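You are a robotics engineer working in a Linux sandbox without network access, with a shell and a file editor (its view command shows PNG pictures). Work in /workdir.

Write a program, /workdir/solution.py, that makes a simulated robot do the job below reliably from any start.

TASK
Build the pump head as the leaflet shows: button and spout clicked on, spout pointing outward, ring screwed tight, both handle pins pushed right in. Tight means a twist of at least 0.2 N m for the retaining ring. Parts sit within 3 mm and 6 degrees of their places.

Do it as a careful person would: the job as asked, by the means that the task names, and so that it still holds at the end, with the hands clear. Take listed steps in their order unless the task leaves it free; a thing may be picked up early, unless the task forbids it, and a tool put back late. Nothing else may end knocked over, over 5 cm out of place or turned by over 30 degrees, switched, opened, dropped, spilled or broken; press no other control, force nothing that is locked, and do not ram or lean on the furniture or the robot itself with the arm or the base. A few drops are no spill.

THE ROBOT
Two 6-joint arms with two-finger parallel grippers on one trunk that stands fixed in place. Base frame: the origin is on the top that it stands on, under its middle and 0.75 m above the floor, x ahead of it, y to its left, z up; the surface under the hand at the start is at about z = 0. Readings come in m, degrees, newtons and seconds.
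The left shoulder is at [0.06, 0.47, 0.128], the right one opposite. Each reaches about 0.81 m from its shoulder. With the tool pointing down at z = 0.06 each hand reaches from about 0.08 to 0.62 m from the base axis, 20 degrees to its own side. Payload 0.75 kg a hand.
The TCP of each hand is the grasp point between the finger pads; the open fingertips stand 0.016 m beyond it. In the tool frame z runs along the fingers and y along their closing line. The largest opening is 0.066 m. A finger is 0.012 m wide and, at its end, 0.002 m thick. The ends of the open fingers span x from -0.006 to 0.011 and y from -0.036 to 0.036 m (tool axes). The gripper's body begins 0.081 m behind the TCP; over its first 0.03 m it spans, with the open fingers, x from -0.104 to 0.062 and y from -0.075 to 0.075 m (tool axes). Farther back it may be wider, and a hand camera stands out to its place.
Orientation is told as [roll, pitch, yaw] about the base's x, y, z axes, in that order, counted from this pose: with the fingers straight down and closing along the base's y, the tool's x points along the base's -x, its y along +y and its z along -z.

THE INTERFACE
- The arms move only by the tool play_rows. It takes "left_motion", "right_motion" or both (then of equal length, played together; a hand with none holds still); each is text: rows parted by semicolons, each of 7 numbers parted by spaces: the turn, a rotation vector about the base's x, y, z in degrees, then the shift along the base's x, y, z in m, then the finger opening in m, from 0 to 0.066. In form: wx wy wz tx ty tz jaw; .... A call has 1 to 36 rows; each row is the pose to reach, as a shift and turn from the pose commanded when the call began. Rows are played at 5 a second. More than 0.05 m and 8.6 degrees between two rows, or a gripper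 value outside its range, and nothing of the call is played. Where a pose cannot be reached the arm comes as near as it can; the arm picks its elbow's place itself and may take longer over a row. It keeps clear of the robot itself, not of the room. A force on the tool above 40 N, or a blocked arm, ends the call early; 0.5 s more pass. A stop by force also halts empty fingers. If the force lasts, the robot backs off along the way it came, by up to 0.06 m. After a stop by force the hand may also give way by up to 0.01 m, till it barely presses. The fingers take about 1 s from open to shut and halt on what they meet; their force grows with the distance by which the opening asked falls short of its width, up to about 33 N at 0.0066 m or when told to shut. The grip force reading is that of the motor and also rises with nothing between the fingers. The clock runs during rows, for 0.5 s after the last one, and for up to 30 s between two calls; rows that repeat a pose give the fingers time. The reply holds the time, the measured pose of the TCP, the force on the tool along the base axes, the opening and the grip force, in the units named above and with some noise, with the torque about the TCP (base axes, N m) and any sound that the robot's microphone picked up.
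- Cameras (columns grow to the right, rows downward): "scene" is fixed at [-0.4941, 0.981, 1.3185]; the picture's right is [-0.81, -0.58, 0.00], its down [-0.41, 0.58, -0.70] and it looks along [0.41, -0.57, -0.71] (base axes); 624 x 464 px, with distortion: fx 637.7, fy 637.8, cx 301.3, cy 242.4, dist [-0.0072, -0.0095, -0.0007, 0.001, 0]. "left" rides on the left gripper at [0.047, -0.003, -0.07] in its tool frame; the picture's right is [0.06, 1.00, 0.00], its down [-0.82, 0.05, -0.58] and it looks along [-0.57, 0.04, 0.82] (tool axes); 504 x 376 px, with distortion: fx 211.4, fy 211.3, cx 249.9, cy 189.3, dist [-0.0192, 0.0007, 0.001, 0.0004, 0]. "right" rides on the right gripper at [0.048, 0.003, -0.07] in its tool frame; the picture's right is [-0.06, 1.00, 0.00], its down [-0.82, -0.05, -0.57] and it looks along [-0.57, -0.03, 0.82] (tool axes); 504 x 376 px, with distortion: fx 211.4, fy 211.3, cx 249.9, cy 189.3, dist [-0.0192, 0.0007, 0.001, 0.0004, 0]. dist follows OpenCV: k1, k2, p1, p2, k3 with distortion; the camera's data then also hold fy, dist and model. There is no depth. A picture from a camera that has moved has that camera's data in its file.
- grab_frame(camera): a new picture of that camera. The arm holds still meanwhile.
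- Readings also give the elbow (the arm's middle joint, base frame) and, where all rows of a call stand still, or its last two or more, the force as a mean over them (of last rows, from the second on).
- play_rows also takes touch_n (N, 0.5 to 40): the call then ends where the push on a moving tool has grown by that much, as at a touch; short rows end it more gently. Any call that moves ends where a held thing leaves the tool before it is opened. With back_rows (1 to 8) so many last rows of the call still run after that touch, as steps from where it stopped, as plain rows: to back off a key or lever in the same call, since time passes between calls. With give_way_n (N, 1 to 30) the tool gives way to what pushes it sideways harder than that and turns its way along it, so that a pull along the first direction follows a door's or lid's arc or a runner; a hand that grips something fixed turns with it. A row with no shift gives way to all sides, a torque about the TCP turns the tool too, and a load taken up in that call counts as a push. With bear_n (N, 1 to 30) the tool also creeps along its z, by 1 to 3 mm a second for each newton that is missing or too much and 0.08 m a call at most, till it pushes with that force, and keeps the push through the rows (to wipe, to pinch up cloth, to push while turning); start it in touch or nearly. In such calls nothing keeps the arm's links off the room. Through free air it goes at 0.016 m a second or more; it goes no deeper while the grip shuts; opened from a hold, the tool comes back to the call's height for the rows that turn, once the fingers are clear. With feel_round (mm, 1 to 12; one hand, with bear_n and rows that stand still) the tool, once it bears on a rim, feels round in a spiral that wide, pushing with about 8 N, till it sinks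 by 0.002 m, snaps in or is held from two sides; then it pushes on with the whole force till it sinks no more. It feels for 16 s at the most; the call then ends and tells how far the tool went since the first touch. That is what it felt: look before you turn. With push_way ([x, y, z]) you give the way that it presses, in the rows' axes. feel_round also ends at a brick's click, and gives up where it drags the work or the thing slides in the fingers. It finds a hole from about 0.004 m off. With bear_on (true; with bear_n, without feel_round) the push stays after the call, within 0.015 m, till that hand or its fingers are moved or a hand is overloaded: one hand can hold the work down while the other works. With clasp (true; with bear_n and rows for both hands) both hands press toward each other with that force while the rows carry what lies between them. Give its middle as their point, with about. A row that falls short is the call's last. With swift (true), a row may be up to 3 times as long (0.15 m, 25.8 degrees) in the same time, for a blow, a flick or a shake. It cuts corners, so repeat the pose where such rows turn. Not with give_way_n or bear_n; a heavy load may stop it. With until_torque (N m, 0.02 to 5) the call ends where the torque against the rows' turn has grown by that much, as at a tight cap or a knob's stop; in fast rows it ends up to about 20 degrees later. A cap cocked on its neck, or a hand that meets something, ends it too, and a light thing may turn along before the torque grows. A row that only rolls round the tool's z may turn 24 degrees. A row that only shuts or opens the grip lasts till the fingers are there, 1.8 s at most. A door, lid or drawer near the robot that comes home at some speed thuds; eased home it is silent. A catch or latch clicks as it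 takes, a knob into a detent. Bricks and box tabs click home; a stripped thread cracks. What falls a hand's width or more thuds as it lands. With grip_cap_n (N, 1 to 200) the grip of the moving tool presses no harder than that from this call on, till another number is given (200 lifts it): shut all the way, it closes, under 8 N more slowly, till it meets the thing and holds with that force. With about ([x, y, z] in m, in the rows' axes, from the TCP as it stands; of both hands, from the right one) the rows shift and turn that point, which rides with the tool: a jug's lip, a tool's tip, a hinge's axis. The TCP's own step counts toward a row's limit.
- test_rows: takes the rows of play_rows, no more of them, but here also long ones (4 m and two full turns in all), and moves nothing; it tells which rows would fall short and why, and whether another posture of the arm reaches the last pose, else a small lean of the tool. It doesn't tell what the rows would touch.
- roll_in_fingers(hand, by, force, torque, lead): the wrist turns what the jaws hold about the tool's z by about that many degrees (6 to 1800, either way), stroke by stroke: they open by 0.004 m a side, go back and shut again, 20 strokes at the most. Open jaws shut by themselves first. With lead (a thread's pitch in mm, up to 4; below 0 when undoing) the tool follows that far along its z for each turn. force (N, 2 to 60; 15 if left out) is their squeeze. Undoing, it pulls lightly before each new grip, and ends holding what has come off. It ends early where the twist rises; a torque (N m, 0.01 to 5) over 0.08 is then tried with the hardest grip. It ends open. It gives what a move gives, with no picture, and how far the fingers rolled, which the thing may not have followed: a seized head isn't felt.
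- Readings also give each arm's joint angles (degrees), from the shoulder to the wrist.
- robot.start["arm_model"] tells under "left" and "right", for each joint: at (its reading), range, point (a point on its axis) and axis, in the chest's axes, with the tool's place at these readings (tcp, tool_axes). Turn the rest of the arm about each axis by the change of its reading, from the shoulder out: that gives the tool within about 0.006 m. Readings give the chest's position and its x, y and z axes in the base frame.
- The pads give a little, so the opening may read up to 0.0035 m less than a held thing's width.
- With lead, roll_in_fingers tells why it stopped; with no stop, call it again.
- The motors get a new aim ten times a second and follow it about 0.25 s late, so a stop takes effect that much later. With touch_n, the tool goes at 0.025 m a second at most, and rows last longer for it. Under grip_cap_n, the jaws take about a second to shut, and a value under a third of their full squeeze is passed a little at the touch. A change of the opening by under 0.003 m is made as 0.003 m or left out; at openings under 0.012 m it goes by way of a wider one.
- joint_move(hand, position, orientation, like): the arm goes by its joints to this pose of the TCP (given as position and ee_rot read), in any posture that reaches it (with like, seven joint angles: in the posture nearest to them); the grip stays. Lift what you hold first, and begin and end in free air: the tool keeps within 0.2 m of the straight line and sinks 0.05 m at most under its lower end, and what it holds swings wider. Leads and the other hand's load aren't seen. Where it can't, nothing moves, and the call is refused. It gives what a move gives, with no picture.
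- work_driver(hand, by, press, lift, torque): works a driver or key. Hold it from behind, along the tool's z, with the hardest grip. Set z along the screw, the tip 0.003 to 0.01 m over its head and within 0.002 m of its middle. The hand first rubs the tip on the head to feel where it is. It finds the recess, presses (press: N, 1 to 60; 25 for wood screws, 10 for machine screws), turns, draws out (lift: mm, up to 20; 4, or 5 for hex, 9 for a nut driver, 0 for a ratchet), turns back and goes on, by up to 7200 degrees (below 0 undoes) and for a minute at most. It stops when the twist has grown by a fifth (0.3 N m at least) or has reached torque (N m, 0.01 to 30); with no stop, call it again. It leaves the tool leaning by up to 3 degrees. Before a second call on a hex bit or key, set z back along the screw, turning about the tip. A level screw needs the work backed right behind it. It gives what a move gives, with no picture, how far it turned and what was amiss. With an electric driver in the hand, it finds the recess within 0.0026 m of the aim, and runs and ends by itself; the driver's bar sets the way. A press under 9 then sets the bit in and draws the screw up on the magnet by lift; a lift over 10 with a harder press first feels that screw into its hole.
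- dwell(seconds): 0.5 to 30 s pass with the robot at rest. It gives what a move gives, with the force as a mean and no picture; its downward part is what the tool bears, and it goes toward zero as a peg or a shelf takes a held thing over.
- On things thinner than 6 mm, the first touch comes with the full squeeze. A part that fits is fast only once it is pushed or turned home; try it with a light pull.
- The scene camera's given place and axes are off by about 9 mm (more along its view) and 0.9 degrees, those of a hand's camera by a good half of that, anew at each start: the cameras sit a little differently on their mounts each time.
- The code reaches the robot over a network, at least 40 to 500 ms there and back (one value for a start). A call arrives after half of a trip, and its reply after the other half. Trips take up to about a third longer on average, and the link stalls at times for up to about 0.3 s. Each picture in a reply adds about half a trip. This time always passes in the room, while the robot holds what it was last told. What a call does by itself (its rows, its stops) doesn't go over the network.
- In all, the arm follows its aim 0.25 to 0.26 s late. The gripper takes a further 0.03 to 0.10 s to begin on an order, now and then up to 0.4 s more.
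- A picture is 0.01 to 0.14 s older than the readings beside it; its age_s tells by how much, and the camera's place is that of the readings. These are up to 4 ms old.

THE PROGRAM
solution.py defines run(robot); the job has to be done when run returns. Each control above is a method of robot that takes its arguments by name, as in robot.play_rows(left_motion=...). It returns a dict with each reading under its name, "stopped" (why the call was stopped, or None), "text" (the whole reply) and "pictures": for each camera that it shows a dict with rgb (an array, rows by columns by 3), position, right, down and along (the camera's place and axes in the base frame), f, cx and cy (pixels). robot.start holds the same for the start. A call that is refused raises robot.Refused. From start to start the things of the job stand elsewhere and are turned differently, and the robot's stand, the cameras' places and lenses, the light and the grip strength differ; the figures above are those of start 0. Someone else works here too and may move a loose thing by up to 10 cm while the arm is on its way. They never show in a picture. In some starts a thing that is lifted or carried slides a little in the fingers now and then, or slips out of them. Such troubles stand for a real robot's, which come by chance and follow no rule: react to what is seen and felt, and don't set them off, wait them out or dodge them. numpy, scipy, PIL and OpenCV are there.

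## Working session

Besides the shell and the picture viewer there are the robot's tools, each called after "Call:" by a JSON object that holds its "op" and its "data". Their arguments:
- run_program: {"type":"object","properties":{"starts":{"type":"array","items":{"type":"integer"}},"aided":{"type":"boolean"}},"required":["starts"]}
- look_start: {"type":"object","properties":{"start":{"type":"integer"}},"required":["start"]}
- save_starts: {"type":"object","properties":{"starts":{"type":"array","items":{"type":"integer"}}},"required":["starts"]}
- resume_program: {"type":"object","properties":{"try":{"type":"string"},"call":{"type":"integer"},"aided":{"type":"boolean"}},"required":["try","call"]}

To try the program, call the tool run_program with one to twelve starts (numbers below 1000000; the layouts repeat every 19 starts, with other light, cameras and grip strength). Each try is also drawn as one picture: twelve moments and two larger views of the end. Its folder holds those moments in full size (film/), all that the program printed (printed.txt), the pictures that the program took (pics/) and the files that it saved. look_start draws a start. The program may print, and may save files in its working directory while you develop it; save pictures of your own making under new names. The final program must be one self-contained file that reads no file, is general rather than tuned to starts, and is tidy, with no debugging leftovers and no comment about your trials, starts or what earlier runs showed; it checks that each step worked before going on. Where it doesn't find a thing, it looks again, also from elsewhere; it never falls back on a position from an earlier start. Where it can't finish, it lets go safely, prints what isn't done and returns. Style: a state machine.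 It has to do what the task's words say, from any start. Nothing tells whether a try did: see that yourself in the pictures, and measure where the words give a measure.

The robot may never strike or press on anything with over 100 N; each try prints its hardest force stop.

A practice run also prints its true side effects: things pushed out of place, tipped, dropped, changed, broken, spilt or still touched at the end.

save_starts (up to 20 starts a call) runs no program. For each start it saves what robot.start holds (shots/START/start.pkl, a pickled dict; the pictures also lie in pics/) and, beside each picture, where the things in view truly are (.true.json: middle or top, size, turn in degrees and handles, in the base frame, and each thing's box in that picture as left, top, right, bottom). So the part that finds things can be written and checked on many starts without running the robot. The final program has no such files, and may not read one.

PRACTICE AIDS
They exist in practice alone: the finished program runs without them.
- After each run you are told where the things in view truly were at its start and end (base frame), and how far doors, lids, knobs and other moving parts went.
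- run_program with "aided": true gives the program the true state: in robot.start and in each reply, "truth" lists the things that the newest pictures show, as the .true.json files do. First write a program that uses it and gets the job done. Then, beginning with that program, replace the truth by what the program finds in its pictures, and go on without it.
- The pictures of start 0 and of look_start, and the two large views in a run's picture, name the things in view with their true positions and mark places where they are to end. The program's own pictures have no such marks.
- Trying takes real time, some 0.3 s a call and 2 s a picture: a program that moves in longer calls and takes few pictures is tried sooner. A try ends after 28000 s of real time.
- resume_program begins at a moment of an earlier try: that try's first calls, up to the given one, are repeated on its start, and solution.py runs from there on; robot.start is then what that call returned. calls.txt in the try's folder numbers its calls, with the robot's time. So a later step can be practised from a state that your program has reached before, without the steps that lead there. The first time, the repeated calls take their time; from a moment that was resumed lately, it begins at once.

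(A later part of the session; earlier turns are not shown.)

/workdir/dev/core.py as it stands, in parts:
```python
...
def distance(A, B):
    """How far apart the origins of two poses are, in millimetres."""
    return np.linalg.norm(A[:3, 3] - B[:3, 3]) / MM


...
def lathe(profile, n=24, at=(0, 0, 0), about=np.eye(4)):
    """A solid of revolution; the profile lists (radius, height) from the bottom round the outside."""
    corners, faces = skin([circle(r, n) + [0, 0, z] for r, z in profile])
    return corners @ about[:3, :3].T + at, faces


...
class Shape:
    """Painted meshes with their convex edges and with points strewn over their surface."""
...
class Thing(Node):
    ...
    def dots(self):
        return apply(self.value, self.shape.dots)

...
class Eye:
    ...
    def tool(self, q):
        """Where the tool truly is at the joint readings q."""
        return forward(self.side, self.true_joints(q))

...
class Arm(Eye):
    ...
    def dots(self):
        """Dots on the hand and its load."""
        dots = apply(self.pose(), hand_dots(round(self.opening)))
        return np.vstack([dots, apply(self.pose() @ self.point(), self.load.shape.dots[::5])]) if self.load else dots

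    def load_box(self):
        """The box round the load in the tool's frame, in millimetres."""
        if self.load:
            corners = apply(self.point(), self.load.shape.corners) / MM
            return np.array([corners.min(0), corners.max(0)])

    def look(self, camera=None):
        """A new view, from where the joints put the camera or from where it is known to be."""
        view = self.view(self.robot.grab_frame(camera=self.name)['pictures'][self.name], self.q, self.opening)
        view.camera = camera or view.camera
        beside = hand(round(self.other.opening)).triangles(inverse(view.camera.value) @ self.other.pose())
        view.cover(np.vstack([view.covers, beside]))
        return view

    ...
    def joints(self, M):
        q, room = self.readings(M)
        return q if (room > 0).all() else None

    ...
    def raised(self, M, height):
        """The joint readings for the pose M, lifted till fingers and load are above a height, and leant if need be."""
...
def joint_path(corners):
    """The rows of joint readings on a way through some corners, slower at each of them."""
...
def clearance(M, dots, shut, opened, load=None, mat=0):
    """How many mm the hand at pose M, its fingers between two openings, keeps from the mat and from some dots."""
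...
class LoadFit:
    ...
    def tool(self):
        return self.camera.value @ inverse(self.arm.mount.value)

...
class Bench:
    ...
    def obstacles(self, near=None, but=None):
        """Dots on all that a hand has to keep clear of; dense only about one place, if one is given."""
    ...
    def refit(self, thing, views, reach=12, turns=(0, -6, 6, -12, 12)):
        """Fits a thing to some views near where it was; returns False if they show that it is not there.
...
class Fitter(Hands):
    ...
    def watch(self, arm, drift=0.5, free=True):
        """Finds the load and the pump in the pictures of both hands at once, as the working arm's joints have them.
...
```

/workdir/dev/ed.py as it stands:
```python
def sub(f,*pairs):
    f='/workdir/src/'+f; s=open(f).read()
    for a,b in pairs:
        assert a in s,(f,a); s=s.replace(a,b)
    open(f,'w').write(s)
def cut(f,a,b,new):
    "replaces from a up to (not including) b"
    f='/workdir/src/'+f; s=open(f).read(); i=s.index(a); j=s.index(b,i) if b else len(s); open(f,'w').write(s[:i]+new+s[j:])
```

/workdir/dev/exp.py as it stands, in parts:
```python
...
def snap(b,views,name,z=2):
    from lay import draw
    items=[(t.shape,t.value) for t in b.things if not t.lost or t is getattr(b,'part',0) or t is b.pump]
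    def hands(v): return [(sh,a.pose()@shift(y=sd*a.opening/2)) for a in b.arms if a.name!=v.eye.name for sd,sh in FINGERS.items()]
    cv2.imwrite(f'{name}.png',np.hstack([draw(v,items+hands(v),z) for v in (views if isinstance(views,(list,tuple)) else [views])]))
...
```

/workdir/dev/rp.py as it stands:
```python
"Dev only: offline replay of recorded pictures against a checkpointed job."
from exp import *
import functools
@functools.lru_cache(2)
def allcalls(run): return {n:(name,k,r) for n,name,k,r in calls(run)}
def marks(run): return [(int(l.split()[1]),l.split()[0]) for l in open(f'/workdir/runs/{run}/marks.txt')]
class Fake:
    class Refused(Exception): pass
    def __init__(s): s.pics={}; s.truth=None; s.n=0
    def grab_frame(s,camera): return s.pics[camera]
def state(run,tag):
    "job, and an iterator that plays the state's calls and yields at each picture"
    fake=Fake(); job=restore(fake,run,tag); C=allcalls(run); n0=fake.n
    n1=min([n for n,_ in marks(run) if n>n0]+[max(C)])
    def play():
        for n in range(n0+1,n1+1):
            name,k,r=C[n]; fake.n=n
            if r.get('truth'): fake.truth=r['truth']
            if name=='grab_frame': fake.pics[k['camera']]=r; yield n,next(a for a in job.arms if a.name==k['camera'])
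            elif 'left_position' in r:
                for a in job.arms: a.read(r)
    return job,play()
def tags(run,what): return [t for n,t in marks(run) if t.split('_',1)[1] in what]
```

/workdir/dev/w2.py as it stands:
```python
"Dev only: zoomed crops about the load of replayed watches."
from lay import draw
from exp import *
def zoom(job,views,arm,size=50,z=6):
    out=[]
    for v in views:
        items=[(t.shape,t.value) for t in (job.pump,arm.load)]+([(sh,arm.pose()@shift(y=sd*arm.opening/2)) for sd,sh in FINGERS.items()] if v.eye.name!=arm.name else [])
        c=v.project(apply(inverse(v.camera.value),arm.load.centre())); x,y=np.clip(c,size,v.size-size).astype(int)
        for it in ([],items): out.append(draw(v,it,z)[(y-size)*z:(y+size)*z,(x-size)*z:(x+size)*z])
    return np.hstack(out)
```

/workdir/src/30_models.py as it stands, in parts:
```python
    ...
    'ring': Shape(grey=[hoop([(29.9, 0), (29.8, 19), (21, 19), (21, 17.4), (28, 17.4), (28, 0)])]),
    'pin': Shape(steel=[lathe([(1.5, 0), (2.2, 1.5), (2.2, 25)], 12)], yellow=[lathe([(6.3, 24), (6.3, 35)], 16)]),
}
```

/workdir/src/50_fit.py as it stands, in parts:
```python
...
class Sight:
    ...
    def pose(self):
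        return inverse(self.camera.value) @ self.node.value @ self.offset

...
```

```bash
cd /workdir/dev; export OMP_NUM_THREADS=1 OPENBLAS_NUM_THREADS=1; python3 - <<'EOF'
from ed import *
sub('30_models.py',("""Shape(steel=[lathe([(1.5, 0), (2.2, 1.5), (2.2, 25)], 12)], yellow=[lathe([(6.3, 24), (6.3, 35)], 16)]),""",
"""Shape(steel=[lathe([(1.3, 0), (2.3, 1.5), (2.3, 25)], 12)],
                 yellow=[lathe([(6.2, 24.2), (6.2, 34.4), (3.5, 34.7)], 16)]),"""))
EOF
cd ..; python3 build.py; cd dev; for o in "B=0.7 T=0" "B=0.6 T=2" "B=0.6 T=4" "B=0.6 T=2 M=0.005"; do echo $o; env M=0.02 $o Q=1  N=3 python3 w1.py 034_start{0,1,2,3,4,5,7,10} pin | tail -1; done
```

```text
B=0.7 T=0
119 med [0.59 0.71 0.71 1.1 ] p80 [1.3  1.58 1.54 2.87] p95 [1.86 2.98 2.71 6.01]
B=0.6 T=2
119 med [0.61 0.62 0.49 0.93] p80 [1.35 1.47 1.09 2.6 ] p95 [1.97 3.17 2.42 5.85]
B=0.6 T=4
119 med [0.65 0.67 0.59 0.9 ] p80 [1.42 1.47 1.24 2.87] p95 [2.26 3.28 2.92 6.  ]
B=0.6 T=2 M=0.005
119 med [0.61 0.63 0.53 1.05] p80 [1.36 1.47 1.19 3.17] p95 [1.97 3.17 2.41 6.16]
```

```bash
cd /workdir/dev; export OMP_NUM_THREADS=1 OPENBLAS_NUM_THREADS=1; for k in valve spring bellows button ring spout handle; do for m in 0.1 0.03; do echo -n "$k $m: "; env M=$m B=0.6 Q=1 N=3 python3 w1.py 034_start{0,1,2,3,4,5,7,10} $k | tr '\n' ' '; echo; done; done
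```

```text
valve 0.1: 034_start4 69 the housing is not where it was 24 med [0.42 0.35 0.66 0.44] p80 [1.02 0.57 1.   0.65] p95 [1.26 0.69 1.61 2.1 ] 
valve 0.03: 034_start4 69 the housing is not where it was 24 med [0.53 0.29 0.55 0.5 ] p80 [0.83 0.43 0.91 1.04] p95 [1.21 0.61 1.77 1.48] 
spring 0.1: 24 med [0.63 0.42 1.29 0.48] p80 [1.08 0.76 1.62 0.82] p95 [1.2  1.32 1.97 2.67] 
spring 0.03: 24 med [0.56 0.41 1.04 0.51] p80 [0.91 0.73 1.54 0.85] p95 [1.62 1.15 1.66 1.62] 
bellows 0.1: 24 med [0.65 0.34 0.36 0.26] p80 [0.83 0.57 0.79 0.62] p95 [1.23 0.77 0.97 0.91] 
bellows 0.03: 24 med [0.65 0.34 0.36 0.26] p80 [0.83 0.57 0.79 0.62] p95 [1.23 0.77 0.97 0.91] 
button 0.1: 24 med [0.36 0.26 0.37 0.5 ] p80 [0.83 0.79 0.67 0.88] p95 [1.07 1.03 0.83 1.19] 
button 0.03: 24 med [0.45 0.43 0.38 0.82] p80 [0.83 0.79 1.01 1.12] p95 [1.07 0.93 1.61 2.34] 
ring 0.1: 24 med [0.43 0.27 0.81 0.35] p80 [0.69 0.48 1.26 0.76] p95 [1.27 0.86 1.64 0.92] 
ring 0.03: 24 med [0.43 0.27 0.81 0.35] p80 [0.69 0.48 1.26 0.76] p95 [1.27 0.86 1.64 0.92] 
spout 0.1: 27 med [0.44 0.81 0.57 0.48] p80 [1.01 1.61 1.86 1.15] p95 [1.38 2.24 2.46 2.47] 
spout 0.03: 27 med [0.51 0.72 0.98 0.7 ] p80 [1.06 1.33 2.14 1.19] p95 [1.58 2.21 2.56 1.97] 
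handle 0.1: 034_start1 410 the housing is not where it was 24 med [0.61 0.51 0.44 0.22] p80 [1.2  0.85 0.9  0.47] p95 [1.47 1.4  1.22 0.73] 
handle 0.03: 034_start1 410 the housing is not where it was 24 med [0.61 0.51 0.44 0.22] p80 [1.2  0.85 0.9  0.47] p95 [1.47 1.4  1.25 0.73] 
```

```bash
cd /workdir/dev; export OMP_NUM_THREADS=1 OPENBLAS_NUM_THREADS=1; awk '/== 402 /,/== 460 /' ../runs/034_start1/log.txt | cut -c1-200 | head -12;  awk '/== 61 /,/== 88 /' ../runs/034_start4/log.txt | cut -c1-200 | head -8; cat > w7.py <<'EOF'
from w1 import *
run,tag,N=sys.argv[1],sys.argv[2],int(sys.argv[3])
job,it=state(run,tag); arm=job.option.arm; job.lookout=None
for n,a in it:
    if n==N:
        v=a.look(); r=job.refit(job.pump,[v],25,turns=range(-6,7,2)); print(r,job.pump.score,job.pump.paint)
        try: vs=job.watch(arm,6)
        except Trouble as e: print(e); vs=[arm.look(),v]
        print(np.array(job.scores)); snap(job,vs,'/workdir/v/a',1); break
EOF
python3 w7.py 034_start1 402_insert 410
```

```text
== 402 t None fetch ['handle']
== 402 t None insert ['handle']
    fit housing sc 0.48 paint 0.79 at [273.   6.  37.] yaw 24 true (249 -5 27 y115 t0)
    fit housing sc 0.41 paint 0.89 at [271.   3.  39.] yaw 24 true (249 -5 27 y115 t0)
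    watch [-3.5   1.02 56.22 -0.03  0.46  0.67] sc [0.4  0.5  0.48 0.4 ] F [ 0.3 -0.4 -1.4] true (211 -21 91 y115 t1) | (249 -5 27 y115 t0)
    watch [-0.53  0.27 23.05  0.18  0.02  0.32] sc [0.37 0.42 0.5  0.4 ] F [-1.6 -2.6 -2.8] true (214 -20 58 y114 t0) | (249 -5 27 y115 t0)
    watch [ 0.15  0.43 19.14 -0.26  0.08  0.24] sc [0.34 0.43 0.5  0.43] F [ 0.3  0.1 -1.3] true (215 -19 55 y114 t1) | (249 -5 27 y115 t0)
    watch [ 0.45  1.45 15.33 -0.03 -0.42 -0.07] sc [0.29 0.4  0.49 0.44] F [1.6 4.  0.7] true (215 -18 51 y114 t1) | (249 -5 27 y115 t0)
    watch [ 0.88  1.95 10.24  0.56 -0.6   0.44] sc [0.27 0.41 0.45 0.24] F [-1.1 -0.9  0.7] true (215 -18 47 y114 t5) | (249 -5 27 y115 t0)
    watch [-0.43  0.52 18.5  -0.08  0.16 -0.19] sc [0.29 0.4  0.46 0.23] F [2.1 2.8 0. ] true (214 -19 55 y114 t4) | (249 -5 27 y115 t0)
    watch [ 0.2   0.65 11.87  0.11  0.15 -0.29] sc [0.27 0.42 0.46 0.2 ] F [-0.3  1.7 -1.8] true (215 -19 48 y114 t4) | (249 -5 27 y115 t0)
    watch [ 1.51  1.5   9.71  0.51 -0.56 -0.25] sc [0.27 0.43 0.42 0.17] F [1.7 4.2 1.9] true (216 -17 46 y114 t6) | (249 -5 27 y115 t0)
== 61 t None fetch ['valve']
== 61 t None insert ['valve']
    fit housing sc 0.43 paint 0.84 at [256.  19.  28.] yaw 108 true (251 19 27 y-162 t0)
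    fit !! the housing is not where it was housing sc 0.08 paint 0.27 at [256.  19.  28.] yaw 108 true (173 54 27 y-165 t0)
    watch !! the housing is not where it was [-0.33  1.29 77.51 -0.13  0.06 -0.13] sc [] F [-0.3  0.2 -0.5] true (250 17 109 y-68 t0) | (173 54 27 y-165 t0)
insert: the housing is not where it was
== 69 t None recover ['valve']
== 71 t 171.7 choose ['valve']
False 0.2071497494437107 0.9166666666666666
the housing is not where it was
[0.1  0.31 0.49 0.41 0.5  0.9  0.  ]
```

View /workdir/v/a.png

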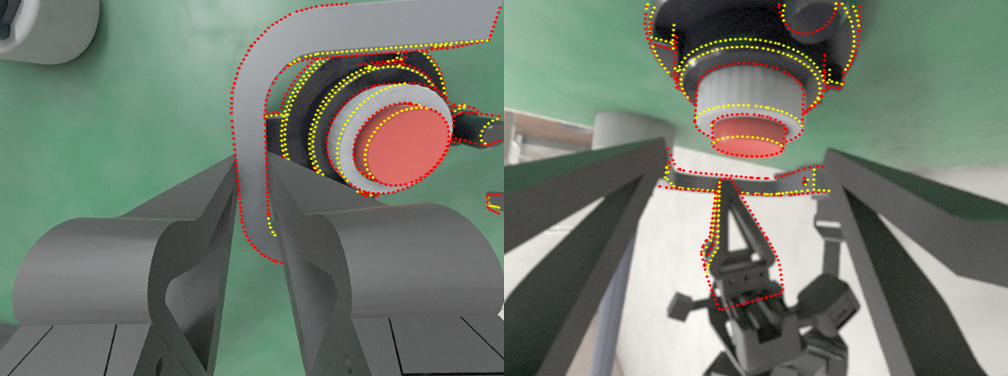

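```bash
cd /workdir; python3 - <<'EOF'
import re,glob,collections,numpy as np
D=collections.defaultdict(list)
for f in sorted(glob.glob('runs/034_*/log.txt')):
    st=''
    for l in open(f):
        if l.startswith('=='): st=l.split()[4]
        m=re.match(r'\s+(fit|measure|locate) (!! .*was )?(\w+) .*?sc ([\d.]+)( paint ([\d.]+))?',l)
        if m: D[(m[1],st if st in('fetch','arrange','relay','search') else 'other',m[3])].append((float(m[4]),float(m[6] or 0),bool(m[2])))
for k in sorted(D):
    ok=sorted(s for s,p,b in D[k] if not b); bad=sorted((s,p) for s,p,b in D[k] if b); pp=sorted(p for s,p,b in D[k] if not b)
    print(k,len(ok),'low',ok[:7],'med',np.median(ok) if ok else '','paint',pp[:3],'| bad',bad[-4:])
EOF
```

```text
('fit', 'arrange', 'housing') 54 low [0.37, 0.37, 0.38, 0.38, 0.38, 0.38, 0.39] med 0.43 paint [0.67, 0.69, 0.7] | bad []
('fit', 'fetch', 'bellows') 20 low [0.68, 0.69, 0.69, 0.69, 0.7, 0.7, 0.72] med 0.72 paint [0.87, 0.88, 0.9] | bad []
('fit', 'fetch', 'button') 18 low [0.52, 0.52, 0.54, 0.55, 0.57, 0.57, 0.58] med 0.59 paint [0.82, 0.82, 0.83] | bad []
('fit', 'fetch', 'handle') 16 low [0.51, 0.52, 0.53, 0.54, 0.55, 0.58, 0.59] med 0.63 paint [0.65, 0.67, 0.73] | bad []
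('fit', 'fetch', 'pin') 40 low [0.38, 0.39, 0.42, 0.42, 0.43, 0.43, 0.44] med 0.5 paint [0.77, 0.8, 0.8] | bad [(0.01, 0.0), (0.24, 0.76), (0.27, 0.14)]
('fit', 'fetch', 'ring') 18 low [0.56, 0.57, 0.67, 0.68, 0.7, 0.71, 0.72] med 0.745 paint [0.77, 0.77, 0.78] | bad []
('fit', 'fetch', 'spout') 30 low [0.4, 0.44, 0.45, 0.45, 0.45, 0.45, 0.45] med 0.5 paint [0.56, 0.66, 0.67] | bad [(0.49, 0.28)]
('fit', 'fetch', 'spring') 26 low [0.27, 0.31, 0.32, 0.33, 0.34, 0.48, 0.56] med 0.635 paint [0.73, 0.87, 0.88] | bad []
('fit', 'fetch', 'valve') 20 low [0.54, 0.56, 0.59, 0.59, 0.59, 0.62, 0.62] med 0.635 paint [0.84, 0.88, 0.89] | bad []
('fit', 'other', 'housing') 360 low [0.23, 0.24, 0.24, 0.28, 0.31, 0.31, 0.32] med 0.46 paint [0.45, 0.46, 0.5] | bad [(0.16, 0.43), (0.19, 0.56), (0.2, 0.67), (0.22, 0.5)]
('fit', 'relay', 'bellows') 3 low [0.75, 0.76, 0.77] med 0.76 paint [0.83, 0.88, 0.89] | bad [(0.08, 0.06)]
('fit', 'relay', 'button') 3 low [0.6, 0.63, 0.66] med 0.63 paint [0.88, 0.9, 0.92] | bad []
('locate', 'other', 'bellows') 10 low [0.53, 0.59, 0.59, 0.6, 0.62, 0.63, 0.64] med 0.625 paint [0.0, 0.0, 0.0] | bad []
('locate', 'other', 'button') 10 low [0.46, 0.54, 0.56, 0.6, 0.6, 0.62, 0.62] med 0.61 paint [0.0, 0.0, 0.0] | bad []
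('locate', 'other', 'handle') 10 low [0.54, 0.56, 0.58, 0.58, 0.59, 0.6, 0.61] med 0.595 paint [0.0, 0.0, 0.0] | bad []
('locate', 'other', 'housing') 10 low [0.36, 0.36, 0.36, 0.37, 0.37, 0.39, 0.4] med 0.38 paint [0.0, 0.0, 0.0] | bad []
('locate', 'other', 'pin') 20 low [0.41, 0.43, 0.45, 0.47, 0.47, 0.48, 0.48] med 0.49 paint [0.0, 0.0, 0.0] | bad []
('locate', 'other', 'ring') 10 low [0.61, 0.66, 0.67, 0.7, 0.71, 0.71, 0.73] med 0.71 paint [0.0, 0.0, 0.0] | bad []
('locate', 'other', 'spout') 10 low [0.29, 0.36, 0.43, 0.45, 0.49, 0.51, 0.53] med 0.5 paint [0.0, 0.0, 0.0] | bad []
('locate', 'other', 'spring') 10 low [0.5, 0.55, 0.56, 0.56, 0.56, 0.58, 0.62] med 0.5700000000000001 paint [0.0, 0.0, 0.0] | bad []
('locate', 'other', 'tray') 10 low [0.5, 0.53, 0.54, 0.54, 0.56, 0.56, 0.57] med 0.56 paint [0.0, 0.0, 0.0] | bad []
('locate', 'other', 'valve') 10 low [0.54, 0.55, 0.58, 0.61, 0.62, 0.63, 0.63] med 0.625 paint [0.0, 0.0, 0.0] | bad []
('locate', 'search', 'bellows') 1 low [0.64] med 0.64 paint [0.0] | bad []
('locate', 'search', 'housing') 20 low [0.29, 0.29, 0.32, 0.33, 0.38, 0.39, 0.42] med 0.435 paint [0.0, 0.0, 0.0] | bad []
('locate', 'search', 'pin') 14 low [0.3, 0.32, 0.41, 0.42, 0.58, 0.61, 0.61] med 0.615 paint [0.0, 0.0, 0.0] | bad []
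('locate', 'search', 'spout') 1 low [0.6] med 0.6 paint [0.0] | bad []
('locate', 'search', 'spring') 1 low [0.35] med 0.35 paint [0.0] | bad []
('measure', 'other', 'bellows') 9 low [0.55, 0.59, 0.63, 0.64, 0.64, 0.66, 0.7] med 0.64 paint [0.89, 0.9, 0.92] | bad []
('measure', 'other', 'button') 9 low [0.46, 0.51, 0.54, 0.55, 0.56, 0.56, 0.59] med 0.56 paint [0.79, 0.89, 0.89] | bad []
('measure', 'other', 'handle') 8 low [0.49, 0.5, 0.53, 0.56, 0.58, 0.59, 0.62] med 0.5700000000000001 paint [0.72, 0.75, 0.85] | bad []
('measure', 'other', 'pin') 15 low [0.38, 0.45, 0.48, 0.52, 0.52, 0.53, 0.53] med 0.54 paint [0.76, 0.76, 0.78] | bad [(0.15, 0.57), (0.16, 0.43), (0.55, 0.78), (0.6, 0.87)]
('measure', 'other', 'ring') 9 low [0.57, 0.62, 0.63, 0.63, 0.66, 0.67, 0.69] med 0.66 paint [0.9, 0.93, 0.93] | bad []
('measure', 'other', 'spout') 8 low [0.43, 0.43, 0.44, 0.45, 0.47, 0.5, 0.52] med 0.45999999999999996 paint [0.64, 0.7, 0.71] | bad []
('measure', 'other', 'spring') 10 low [0.5, 0.56, 0.6, 0.6, 0.6, 0.62, 0.65] med 0.61 paint [0.63, 0.7, 0.82] | bad []
('measure', 'other', 'valve') 10 low [0.54, 0.64, 0.64, 0.64, 0.66, 0.66, 0.7] med 0.66 paint [0.77, 0.78, 0.82] | bad []
```

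```bash
cd /workdir; grep -n -B3 "no clear way" runs/034_start*/log.txt | grep -E "==|no clear" | cut -c6-110 | awk '/==/{s=$0} /no clear/{print s " :: " $0}' | sed 's/log.txt//g' | awk '{k=$1; sub(/[-\/].*/,"",k); if(c[k]++<2) print}' | cut -c1-170; cd dev; cat > t8.py <<'EOF'
from rp import *
run,tag=sys.argv[1:3]
job,it=state(run,tag)
for n,a in it: pass
def travel(arm,M,opening=None,floor=SAFE_HEIGHT):
    goal,load=arm.joints(M),arm.load_box(); A,B=job.obstacles(),arm.other.dots()
    widths=min(arm.opening,opening or OPEN),max(arm.opening,opening or 0)
    room=lambda q,d: clearance(arm.tool(q),d,*widths,load)
    print(arm.name,'from',(arm.pose()[:3,3]/MM).round(),(arm.q/DEG).round(),'to',(M[:3,3]/MM).round(),(goal/DEG).round(),'other',(arm.other.pose()[:3,3]/MM).round(),'rooms',[round(room(q,d)) for q in (arm.q,goal) for d in (A,B)])
    for h in (0,40,85,105,130,160,200,240):
        c=[arm.raised(arm.pose(),h),arm.raised(M,h),goal]
        if any(q is None for q in c): print(h,'unreachable',[q is None for q in c]); continue
        path=joint_path([arm.q]+c); r=np.array([[room(q,d) for d in (A,B)] for q in path]); k=r.min(1).argmin(); print(h,len(path),k,r[k].round(),(arm.tool(path[k])[:3,3]/MM).round())
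    raise SystemExit
job.travel=lambda *a,**k: travel(*a,**k) if distance(a[0].pose(),a[1])>8 and (len(sys.argv)<4 or a[0].name==sys.argv[3]) else None
eval(sys.argv[4] if len(sys.argv)>4 else 'getattr(job,tag.split("_")[1])()')
EOF
```

```text
034_start0/-93-== 229 t None insert ['ring'] :: 034_start0/:95:insert: the left arm finds no clear way
034_start1/-298-== 745 t None pinch ['pinch'] :: 034_start1/:299:    pinch_pins !! the right arm finds no clear way 
034_start1/-298-== 745 t None pinch ['pinch'] :: 034_start1/:300:pinch: the right arm finds no clear way
034_start2/-276-== 802 t None insert ['pin'] :: 034_start2/:277:insert: the left arm finds no clear way
034_start2/-282-== 804 t 1312.8 insert ['pin'] :: 034_start2/:283:insert: the left arm finds no clear way
034_start6/-92-== 183 t None fetch ['bellows'] :: 034_start6/:93:    take !! the right arm finds no clear way left bellows w 32.0 z [-0.03 -0.1  -0.
034_start6/-92-== 183 t None fetch ['bellows'] :: 034_start6/:94:fetch: the right arm finds no clear way
034_start8/-73-== 171 t None insert ['button'] :: 034_start8/:75:insert: the left arm finds no clear way
034_start8/-80-== 176 t 373.6 insert ['button'] :: 034_start8/:82:insert: the left arm finds no clear way
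```

```bash
cd /workdir/dev; export OMP_NUM_THREADS=1 OPENBLAS_NUM_THREADS=1; python3 t8.py 034_start6 183_fetch right;  python3 t8.py 034_start2 802_insert left; python3 t8.py 034_start8 171_insert left 'job.travel(job.arms[0],job.lookout_for(job.option)[1],OPEN)';  python3 t8.py 034_start0 229_insert left 'job.travel(job.arms[0],job.lookout_for(job.option)[1],OPEN)'
```

```text
right from [373. -36.  91.] [ 40.  23. 103.  78.  40. 102.] to [ 299. -449.  240.] [  4. -22. 110.   2.  93.  -0.] other [378.  46.  94.] rooms [13, 12, 160, 224]
0 31 0 [17. 12.] [373. -39.  94.]
40 31 0 [17. 12.] [373. -39.  94.]
85 33 2 [19. 10.] [373. -39.  98.]
105 33 1 [24. 12.] [373. -36. 108.]
130 34 3 [42.  4.] [373. -36. 139.]
160 36 5 [61. -1.] [373. -36. 169.]
200 38 3 [51. -2.] [374. -31. 151.]
240 43 4 [64. -2.] [374. -28. 172.]
left from [318.  73.  39.] [ 49.  26.  92.  25.  57. -86.] to [326.  95. 103.] [ 50.  19.  88.  15.  67. -74.] other [ 299. -449.  241.] rooms [-3, 16, 30, 80]
0 6 0 [-6. 21.] [318.  75.  44.]
40 8 0 [-6. 22.] [318.  73.  45.]
85 10 0 [-6. 24.] [318.  73.  46.]
105 11 0 [-6. 26.] [318.  72.  49.]
130 14 0 [-6. 24.] [318.  72.  47.]
160 16 0 [-6. 24.] [318.  72.  47.]
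200 20 0 [-6. 24.] [319.  71.  47.]
240 24 0 [-6. 24.] [319.  71.  47.]
left from [299. 450. 241.] [  5. -23. 111.   1.  92.  -2.] to [209.  83. 143.] [ 49.   1. 123.  70.  50. -69.] other [179. -18. 113.] rooms [154, 225, 59, 14]
0 27 25 [63. 12.] [212.  86. 145.]
40 27 25 [63. 12.] [212.  86. 145.]
85 27 25 [63. 12.] [212.  86. 145.]
105 27 25 [63. 12.] [212.  86. 145.]
130 27 25 [63. 12.] [212.  86. 145.]
160 28 26 [62. 12.] [209.  82. 150.]
200 28 23 [93. 11.] [209.  82. 202.]
240 32 27 [90.  8.] [210.  78. 197.]
left from [300. 449. 241.] [  3. -23. 110.   4.  94.  -1.] to [363. 117. 103.] [25. 34. 88. 67. 91. 85.] other [311.  52. 115.] rooms [152, 207, 15, 17]
0 27 25 [16. 14.] [363. 121. 105.]
40 27 25 [16. 14.] [363. 121. 105.]
85 27 25 [16. 14.] [363. 121. 105.]
105 29 25 [20. 13.] [363. 121. 114.]
130 30 27 [27. 11.] [363. 117. 128.]
160 30 25 [44.  9.] [363. 117. 166.]
200 32 24 [67. -2.] [363. 126. 208.]
240 36 31 [56. -5.] [368. 113. 191.]
```

```bash
cd /workdir; for s in 0 1 7; do grep -A40 -m1 "arrange \['pinch" runs/034_start$s/log.txt | cut -c1-190 | grep -v "^  File\|^    [a-z]*(.*\|Traceback" | head -24; echo; done
```

```text
== 1141 t None arrange ['pinch']
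    fit housing sc 0.43 paint 0.85 at [239. -25.  39.] yaw 145 true (252 -34 27 y-124 t0)
    fit housing sc 0.43 paint 0.87 at [239. -25.  38.] yaw 145 true (252 -34 27 y-124 t0)
    take right housing w 59.4 z [ 0.01 -0.02 -1.  ] held [ 0.19  0.04 -0.36 -0.3  -0.02 -0.13]
    fit housing sc 0.45 paint 0.83 at [271. -21.  38.] yaw 0 true (249 -16 27 y91 t0)
== 1162 t None pinch ['pinch']
    fit housing sc 0.53 paint 0.88 at [271. -18.  39.] yaw 0 true (249 -16 27 y91 t0)
    fit housing sc 0.53 paint 0.88 at [271. -18.  39.] yaw 0 true (249 -17 27 y91 t0)
    pinch_pins (26, 0, array([-2.78,  6.56,  0.38]), array([-2.63, -5.99,  0.83]))
    fit housing sc 0.54 paint 0.83 at [271. -27.  39.] yaw 0 true (248 -16 27 y91 t0)
    measure pin off [-0.6   1.    9.42 -0.3   0.5   0.16] sc 0.45 paint 0.92 true (246 40 35 y-82 t95) (249 -64 35 y3 t93) | (248 -16 27 y91 t0)
    fit housing sc 0.53 paint 0.86 at [270.  -8.  39.] yaw 0 true (248 -16 27 y91 t0)
    measure pin off [ 0.81 -0.4   3.39 -1.74 -0.08 -0.16] sc 0.61 paint 0.92 true (246 40 35 y-82 t95) (249 -64 35 y3 t93) | (248 -16 27 y91 t0)
pinch: a pin still stands out
== 1192 t None recover ['pinch']
== 1194 t 2172.6 choose ['pinch']
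== 1194 t 2172.6 arrange ['pinch']
== 1194 t 2172.6 pinch ['pinch']
    fit housing sc 0.54 paint 0.85 at [271. -14.  39.] yaw 0 true (248 -16 27 y91 t0)
    fit housing sc 0.47 paint 0.45 at [272. -18.  38.] yaw 0 true (248 -16 27 y91 t0)
    pinch_pins (26, 0, array([-2.92,  6.68,  0.44]), array([-2.18, -4.54, -0.15]))
    fit housing sc 0.47 paint 0.63 at [272. -22.  39.] yaw 0 true (248 -12 27 y92 t0)
    measure pin off [-1.33 -0.35  3.77  0.72 -0.66  0.16] sc 0.60 paint 0.87 true (246 36 35 y-81 t93) (249 -59 35 y3 t93) | (248 -12 27 y92 t0)
    fit housing sc 0.37 paint 0.62 at [271.  -8.  36.] yaw 0 true (248 -12 27 y92 t0)

== 745 t None arrange ['pinch']
== 745 t None pinch ['pinch']
    pinch_pins !! the right arm finds no clear way 
pinch: the right arm finds no clear way
== 745 t None recover ['pinch']
== 747 t 1489.5 choose ['pinch']
== 747 t 1489.5 arrange ['pinch']
== 747 t 1489.5 pinch ['pinch']
    pinch_pins !! the right arm finds no clear way 
pinch: the right arm finds no clear way
== 747 t 1489.5 recover ['pinch']
== 749 t 1492.9 choose ['pinch']
== 749 t 1492.9 arrange ['pinch']
== 749 t 1492.9 pinch ['pinch']
    fit housing sc 0.43 paint 0.76 at [284. -17.  37.] yaw 25 true (259 -22 27 y115 t0)
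    fit housing sc 0.56 paint 0.78 at [281. -11.  37.] yaw 25 true (259 -22 27 y115 t0)
    pinch_pins !! the left arm was stopped: stopped in row 8 (left hand): the force on the tool passed its limit at 40 N (the readings are from after the stop); the commanded pose is now the
pinch: the left arm was stopped: stopped in row 8 (left hand): the force on the tool passed its limit at 40 N (the readings are from after the stop); the commanded pose is now the measured o
== 769 t 1540.2 recover ['pinch']
== 777 t 1553.7 choose ['pinch']
== 777 t 1553.7 arrange ['pinch']
== 777 t 1553.7 pinch ['pinch']
    fit housing sc 0.43 paint 0.80 at [284. -19.  37.] yaw 28 true (259 -25 27 y117 t0)
    fit housing sc 0.31 paint 0.66 at [284. -15.  39.] yaw 26 true (259 -25 27 y117 t0)

== 585 t None arrange ['pinch']
    fit housing sc 0.44 paint 0.71 at [ 185. -107.   40.] yaw 29 true (175 -118 27 y121 t0)
    fit housing sc 0.42 paint 0.70 at [ 185. -107.   40.] yaw 29 true (175 -118 27 y121 t0)
    take right housing w 59.7 z [ 0.    0.17 -0.99] held [-0.09  0.03 -0.03 -0.28 -0.2   0.35]
    fit housing sc 0.41 paint 0.67 at [ 326. -130.   38.] yaw 30 true (316 -140 27 y121 t0)
== 604 t None pinch ['pinch']
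    fit housing sc 0.50 paint 0.75 at [ 328. -132.   38.] yaw 30 true (316 -140 27 y121 t0)
    fit housing sc 0.43 paint 0.72 at [ 325. -129.   37.] yaw 30 true (316 -140 27 y121 t0)
    pinch_pins !! the left arm was stopped: stopped in row 7 (left hand): the force on the tool passed its limit at 40 N (the readings are from after the stop); the commanded pose is now the
pinch: the left arm was stopped: stopped in row 7 (left hand): the force on the tool passed its limit at 40 N (the readings are from after the stop); the commanded pose is now the measured o
== 624 t 1144.5 recover ['pinch']
== 632 t 1157.4 choose ['pinch']
== 632 t 1157.4 arrange ['pinch']
== 632 t 1157.4 pinch ['pinch']
    fit housing sc 0.49 paint 0.76 at [ 327. -133.   38.] yaw 29 true (314 -140 27 y120 t0)
    fit housing sc 0.50 paint 0.66 at [ 324. -130.   38.] yaw 30 true (314 -140 27 y120 t0)
    pinch_pins (26, 0, array([-8.62, 18.23,  1.46]), array([ 12.01, -11.6 ,  -2.33]))
    fit housing sc 0.33 paint 0.75 at [ 322. -138.   37.] yaw 26 true (304 -137 27 y112 t0)
    measure !! the pin is not where it was pin off None sc 0.15 paint 0.57 true (285 -90 35 y0 t93) (320 -183 35 y116 t93) | (304 -137 27 y112 t0)
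pinch: the pin is not where it was
== 658 t None recover ['pinch']
== 660 t 1212.5 choose ['pinch']
== 660 t 1212.5 arrange ['pinch']
== 660 t 1212.5 pinch ['pinch']
```

```bash
cd /workdir/dev; export OMP_NUM_THREADS=1 OPENBLAS_NUM_THREADS=1; python3 - <<'EOF'
from rp import *
ims=[]
for run in ('034_start0','034_start1','034_start7'):
    t=tags(run,['pinch'])[-1]; job,it=state(run,t); row=[]
    for n,a in it:
        if len(row)<4: row.append(cv2.resize((255*(job.robot.pics[a.name]['pictures'][a.name]['rgb'][...,::-1]/255)**.6).astype(np.uint8),None,fx=.75,fy=.75,interpolation=cv2.INTER_AREA))
    while len(row)<4: row.append(row[0]*0)
    ims.append(np.hstack(row))
cv2.imwrite('/workdir/v/a.png',np.vstack(ims))
EOF
```

```text
(no output)
```

View /workdir/v/a.png

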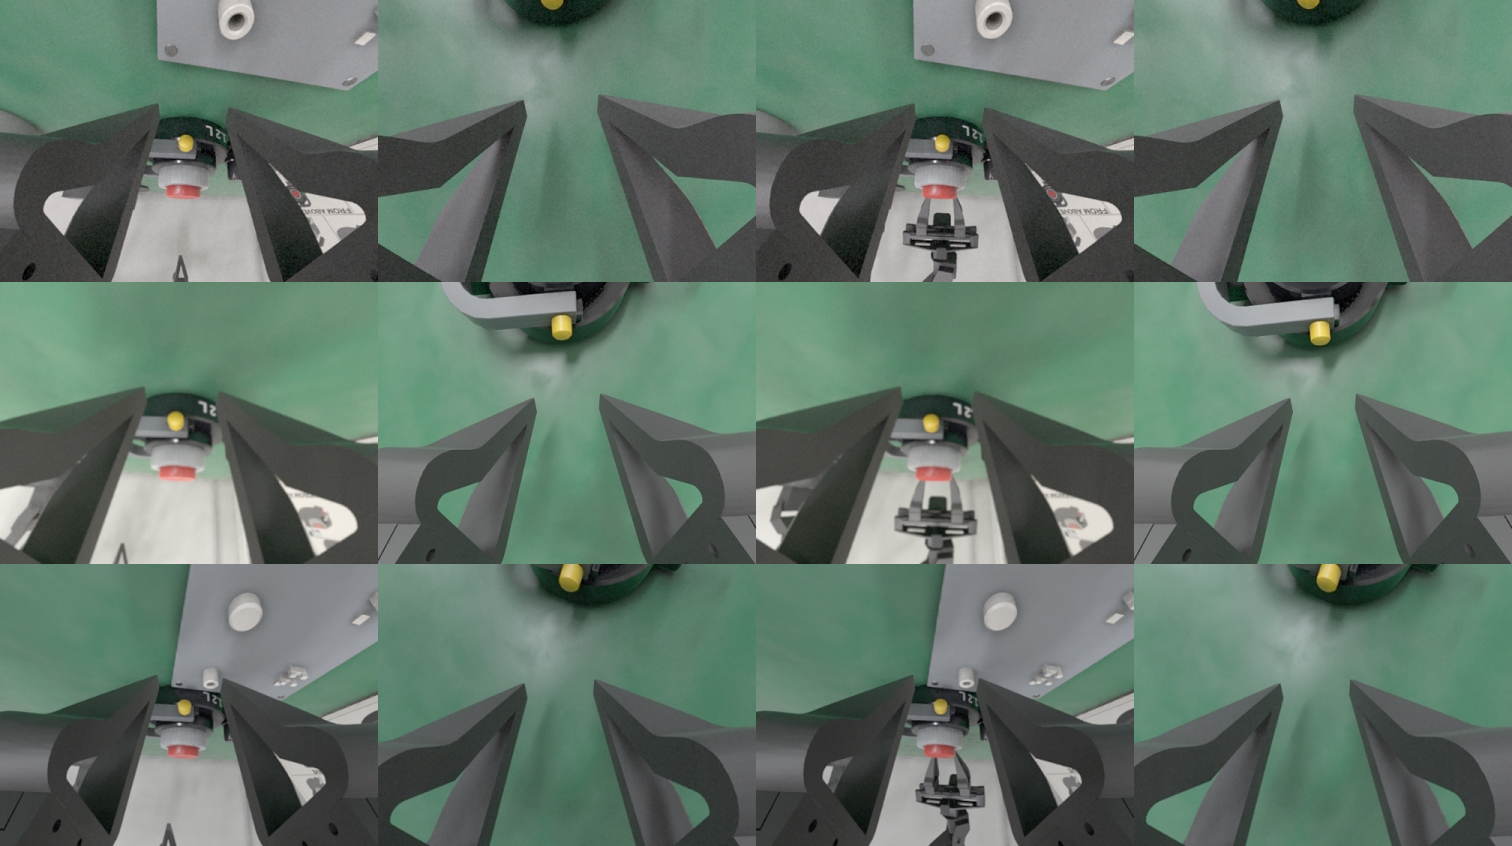

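```bash
cd /workdir; wc -l src/*
```

```text
    18 src/00_head.py
    82 src/10_poses.py
    97 src/20_mesh.py
    74 src/30_models.py
   168 src/40_views.py
   176 src/50_fit.py
   225 src/55_search.py
    62 src/60_kinematics.py
   113 src/65_eye.py
   238 src/70_arm.py
    82 src/75_grips.py
   243 src/80_bench.py
   204 src/82_plans.py
    67 src/85_hands.py
   173 src/88_fitting.py
   191 src/90_job.py
  2213 total
```

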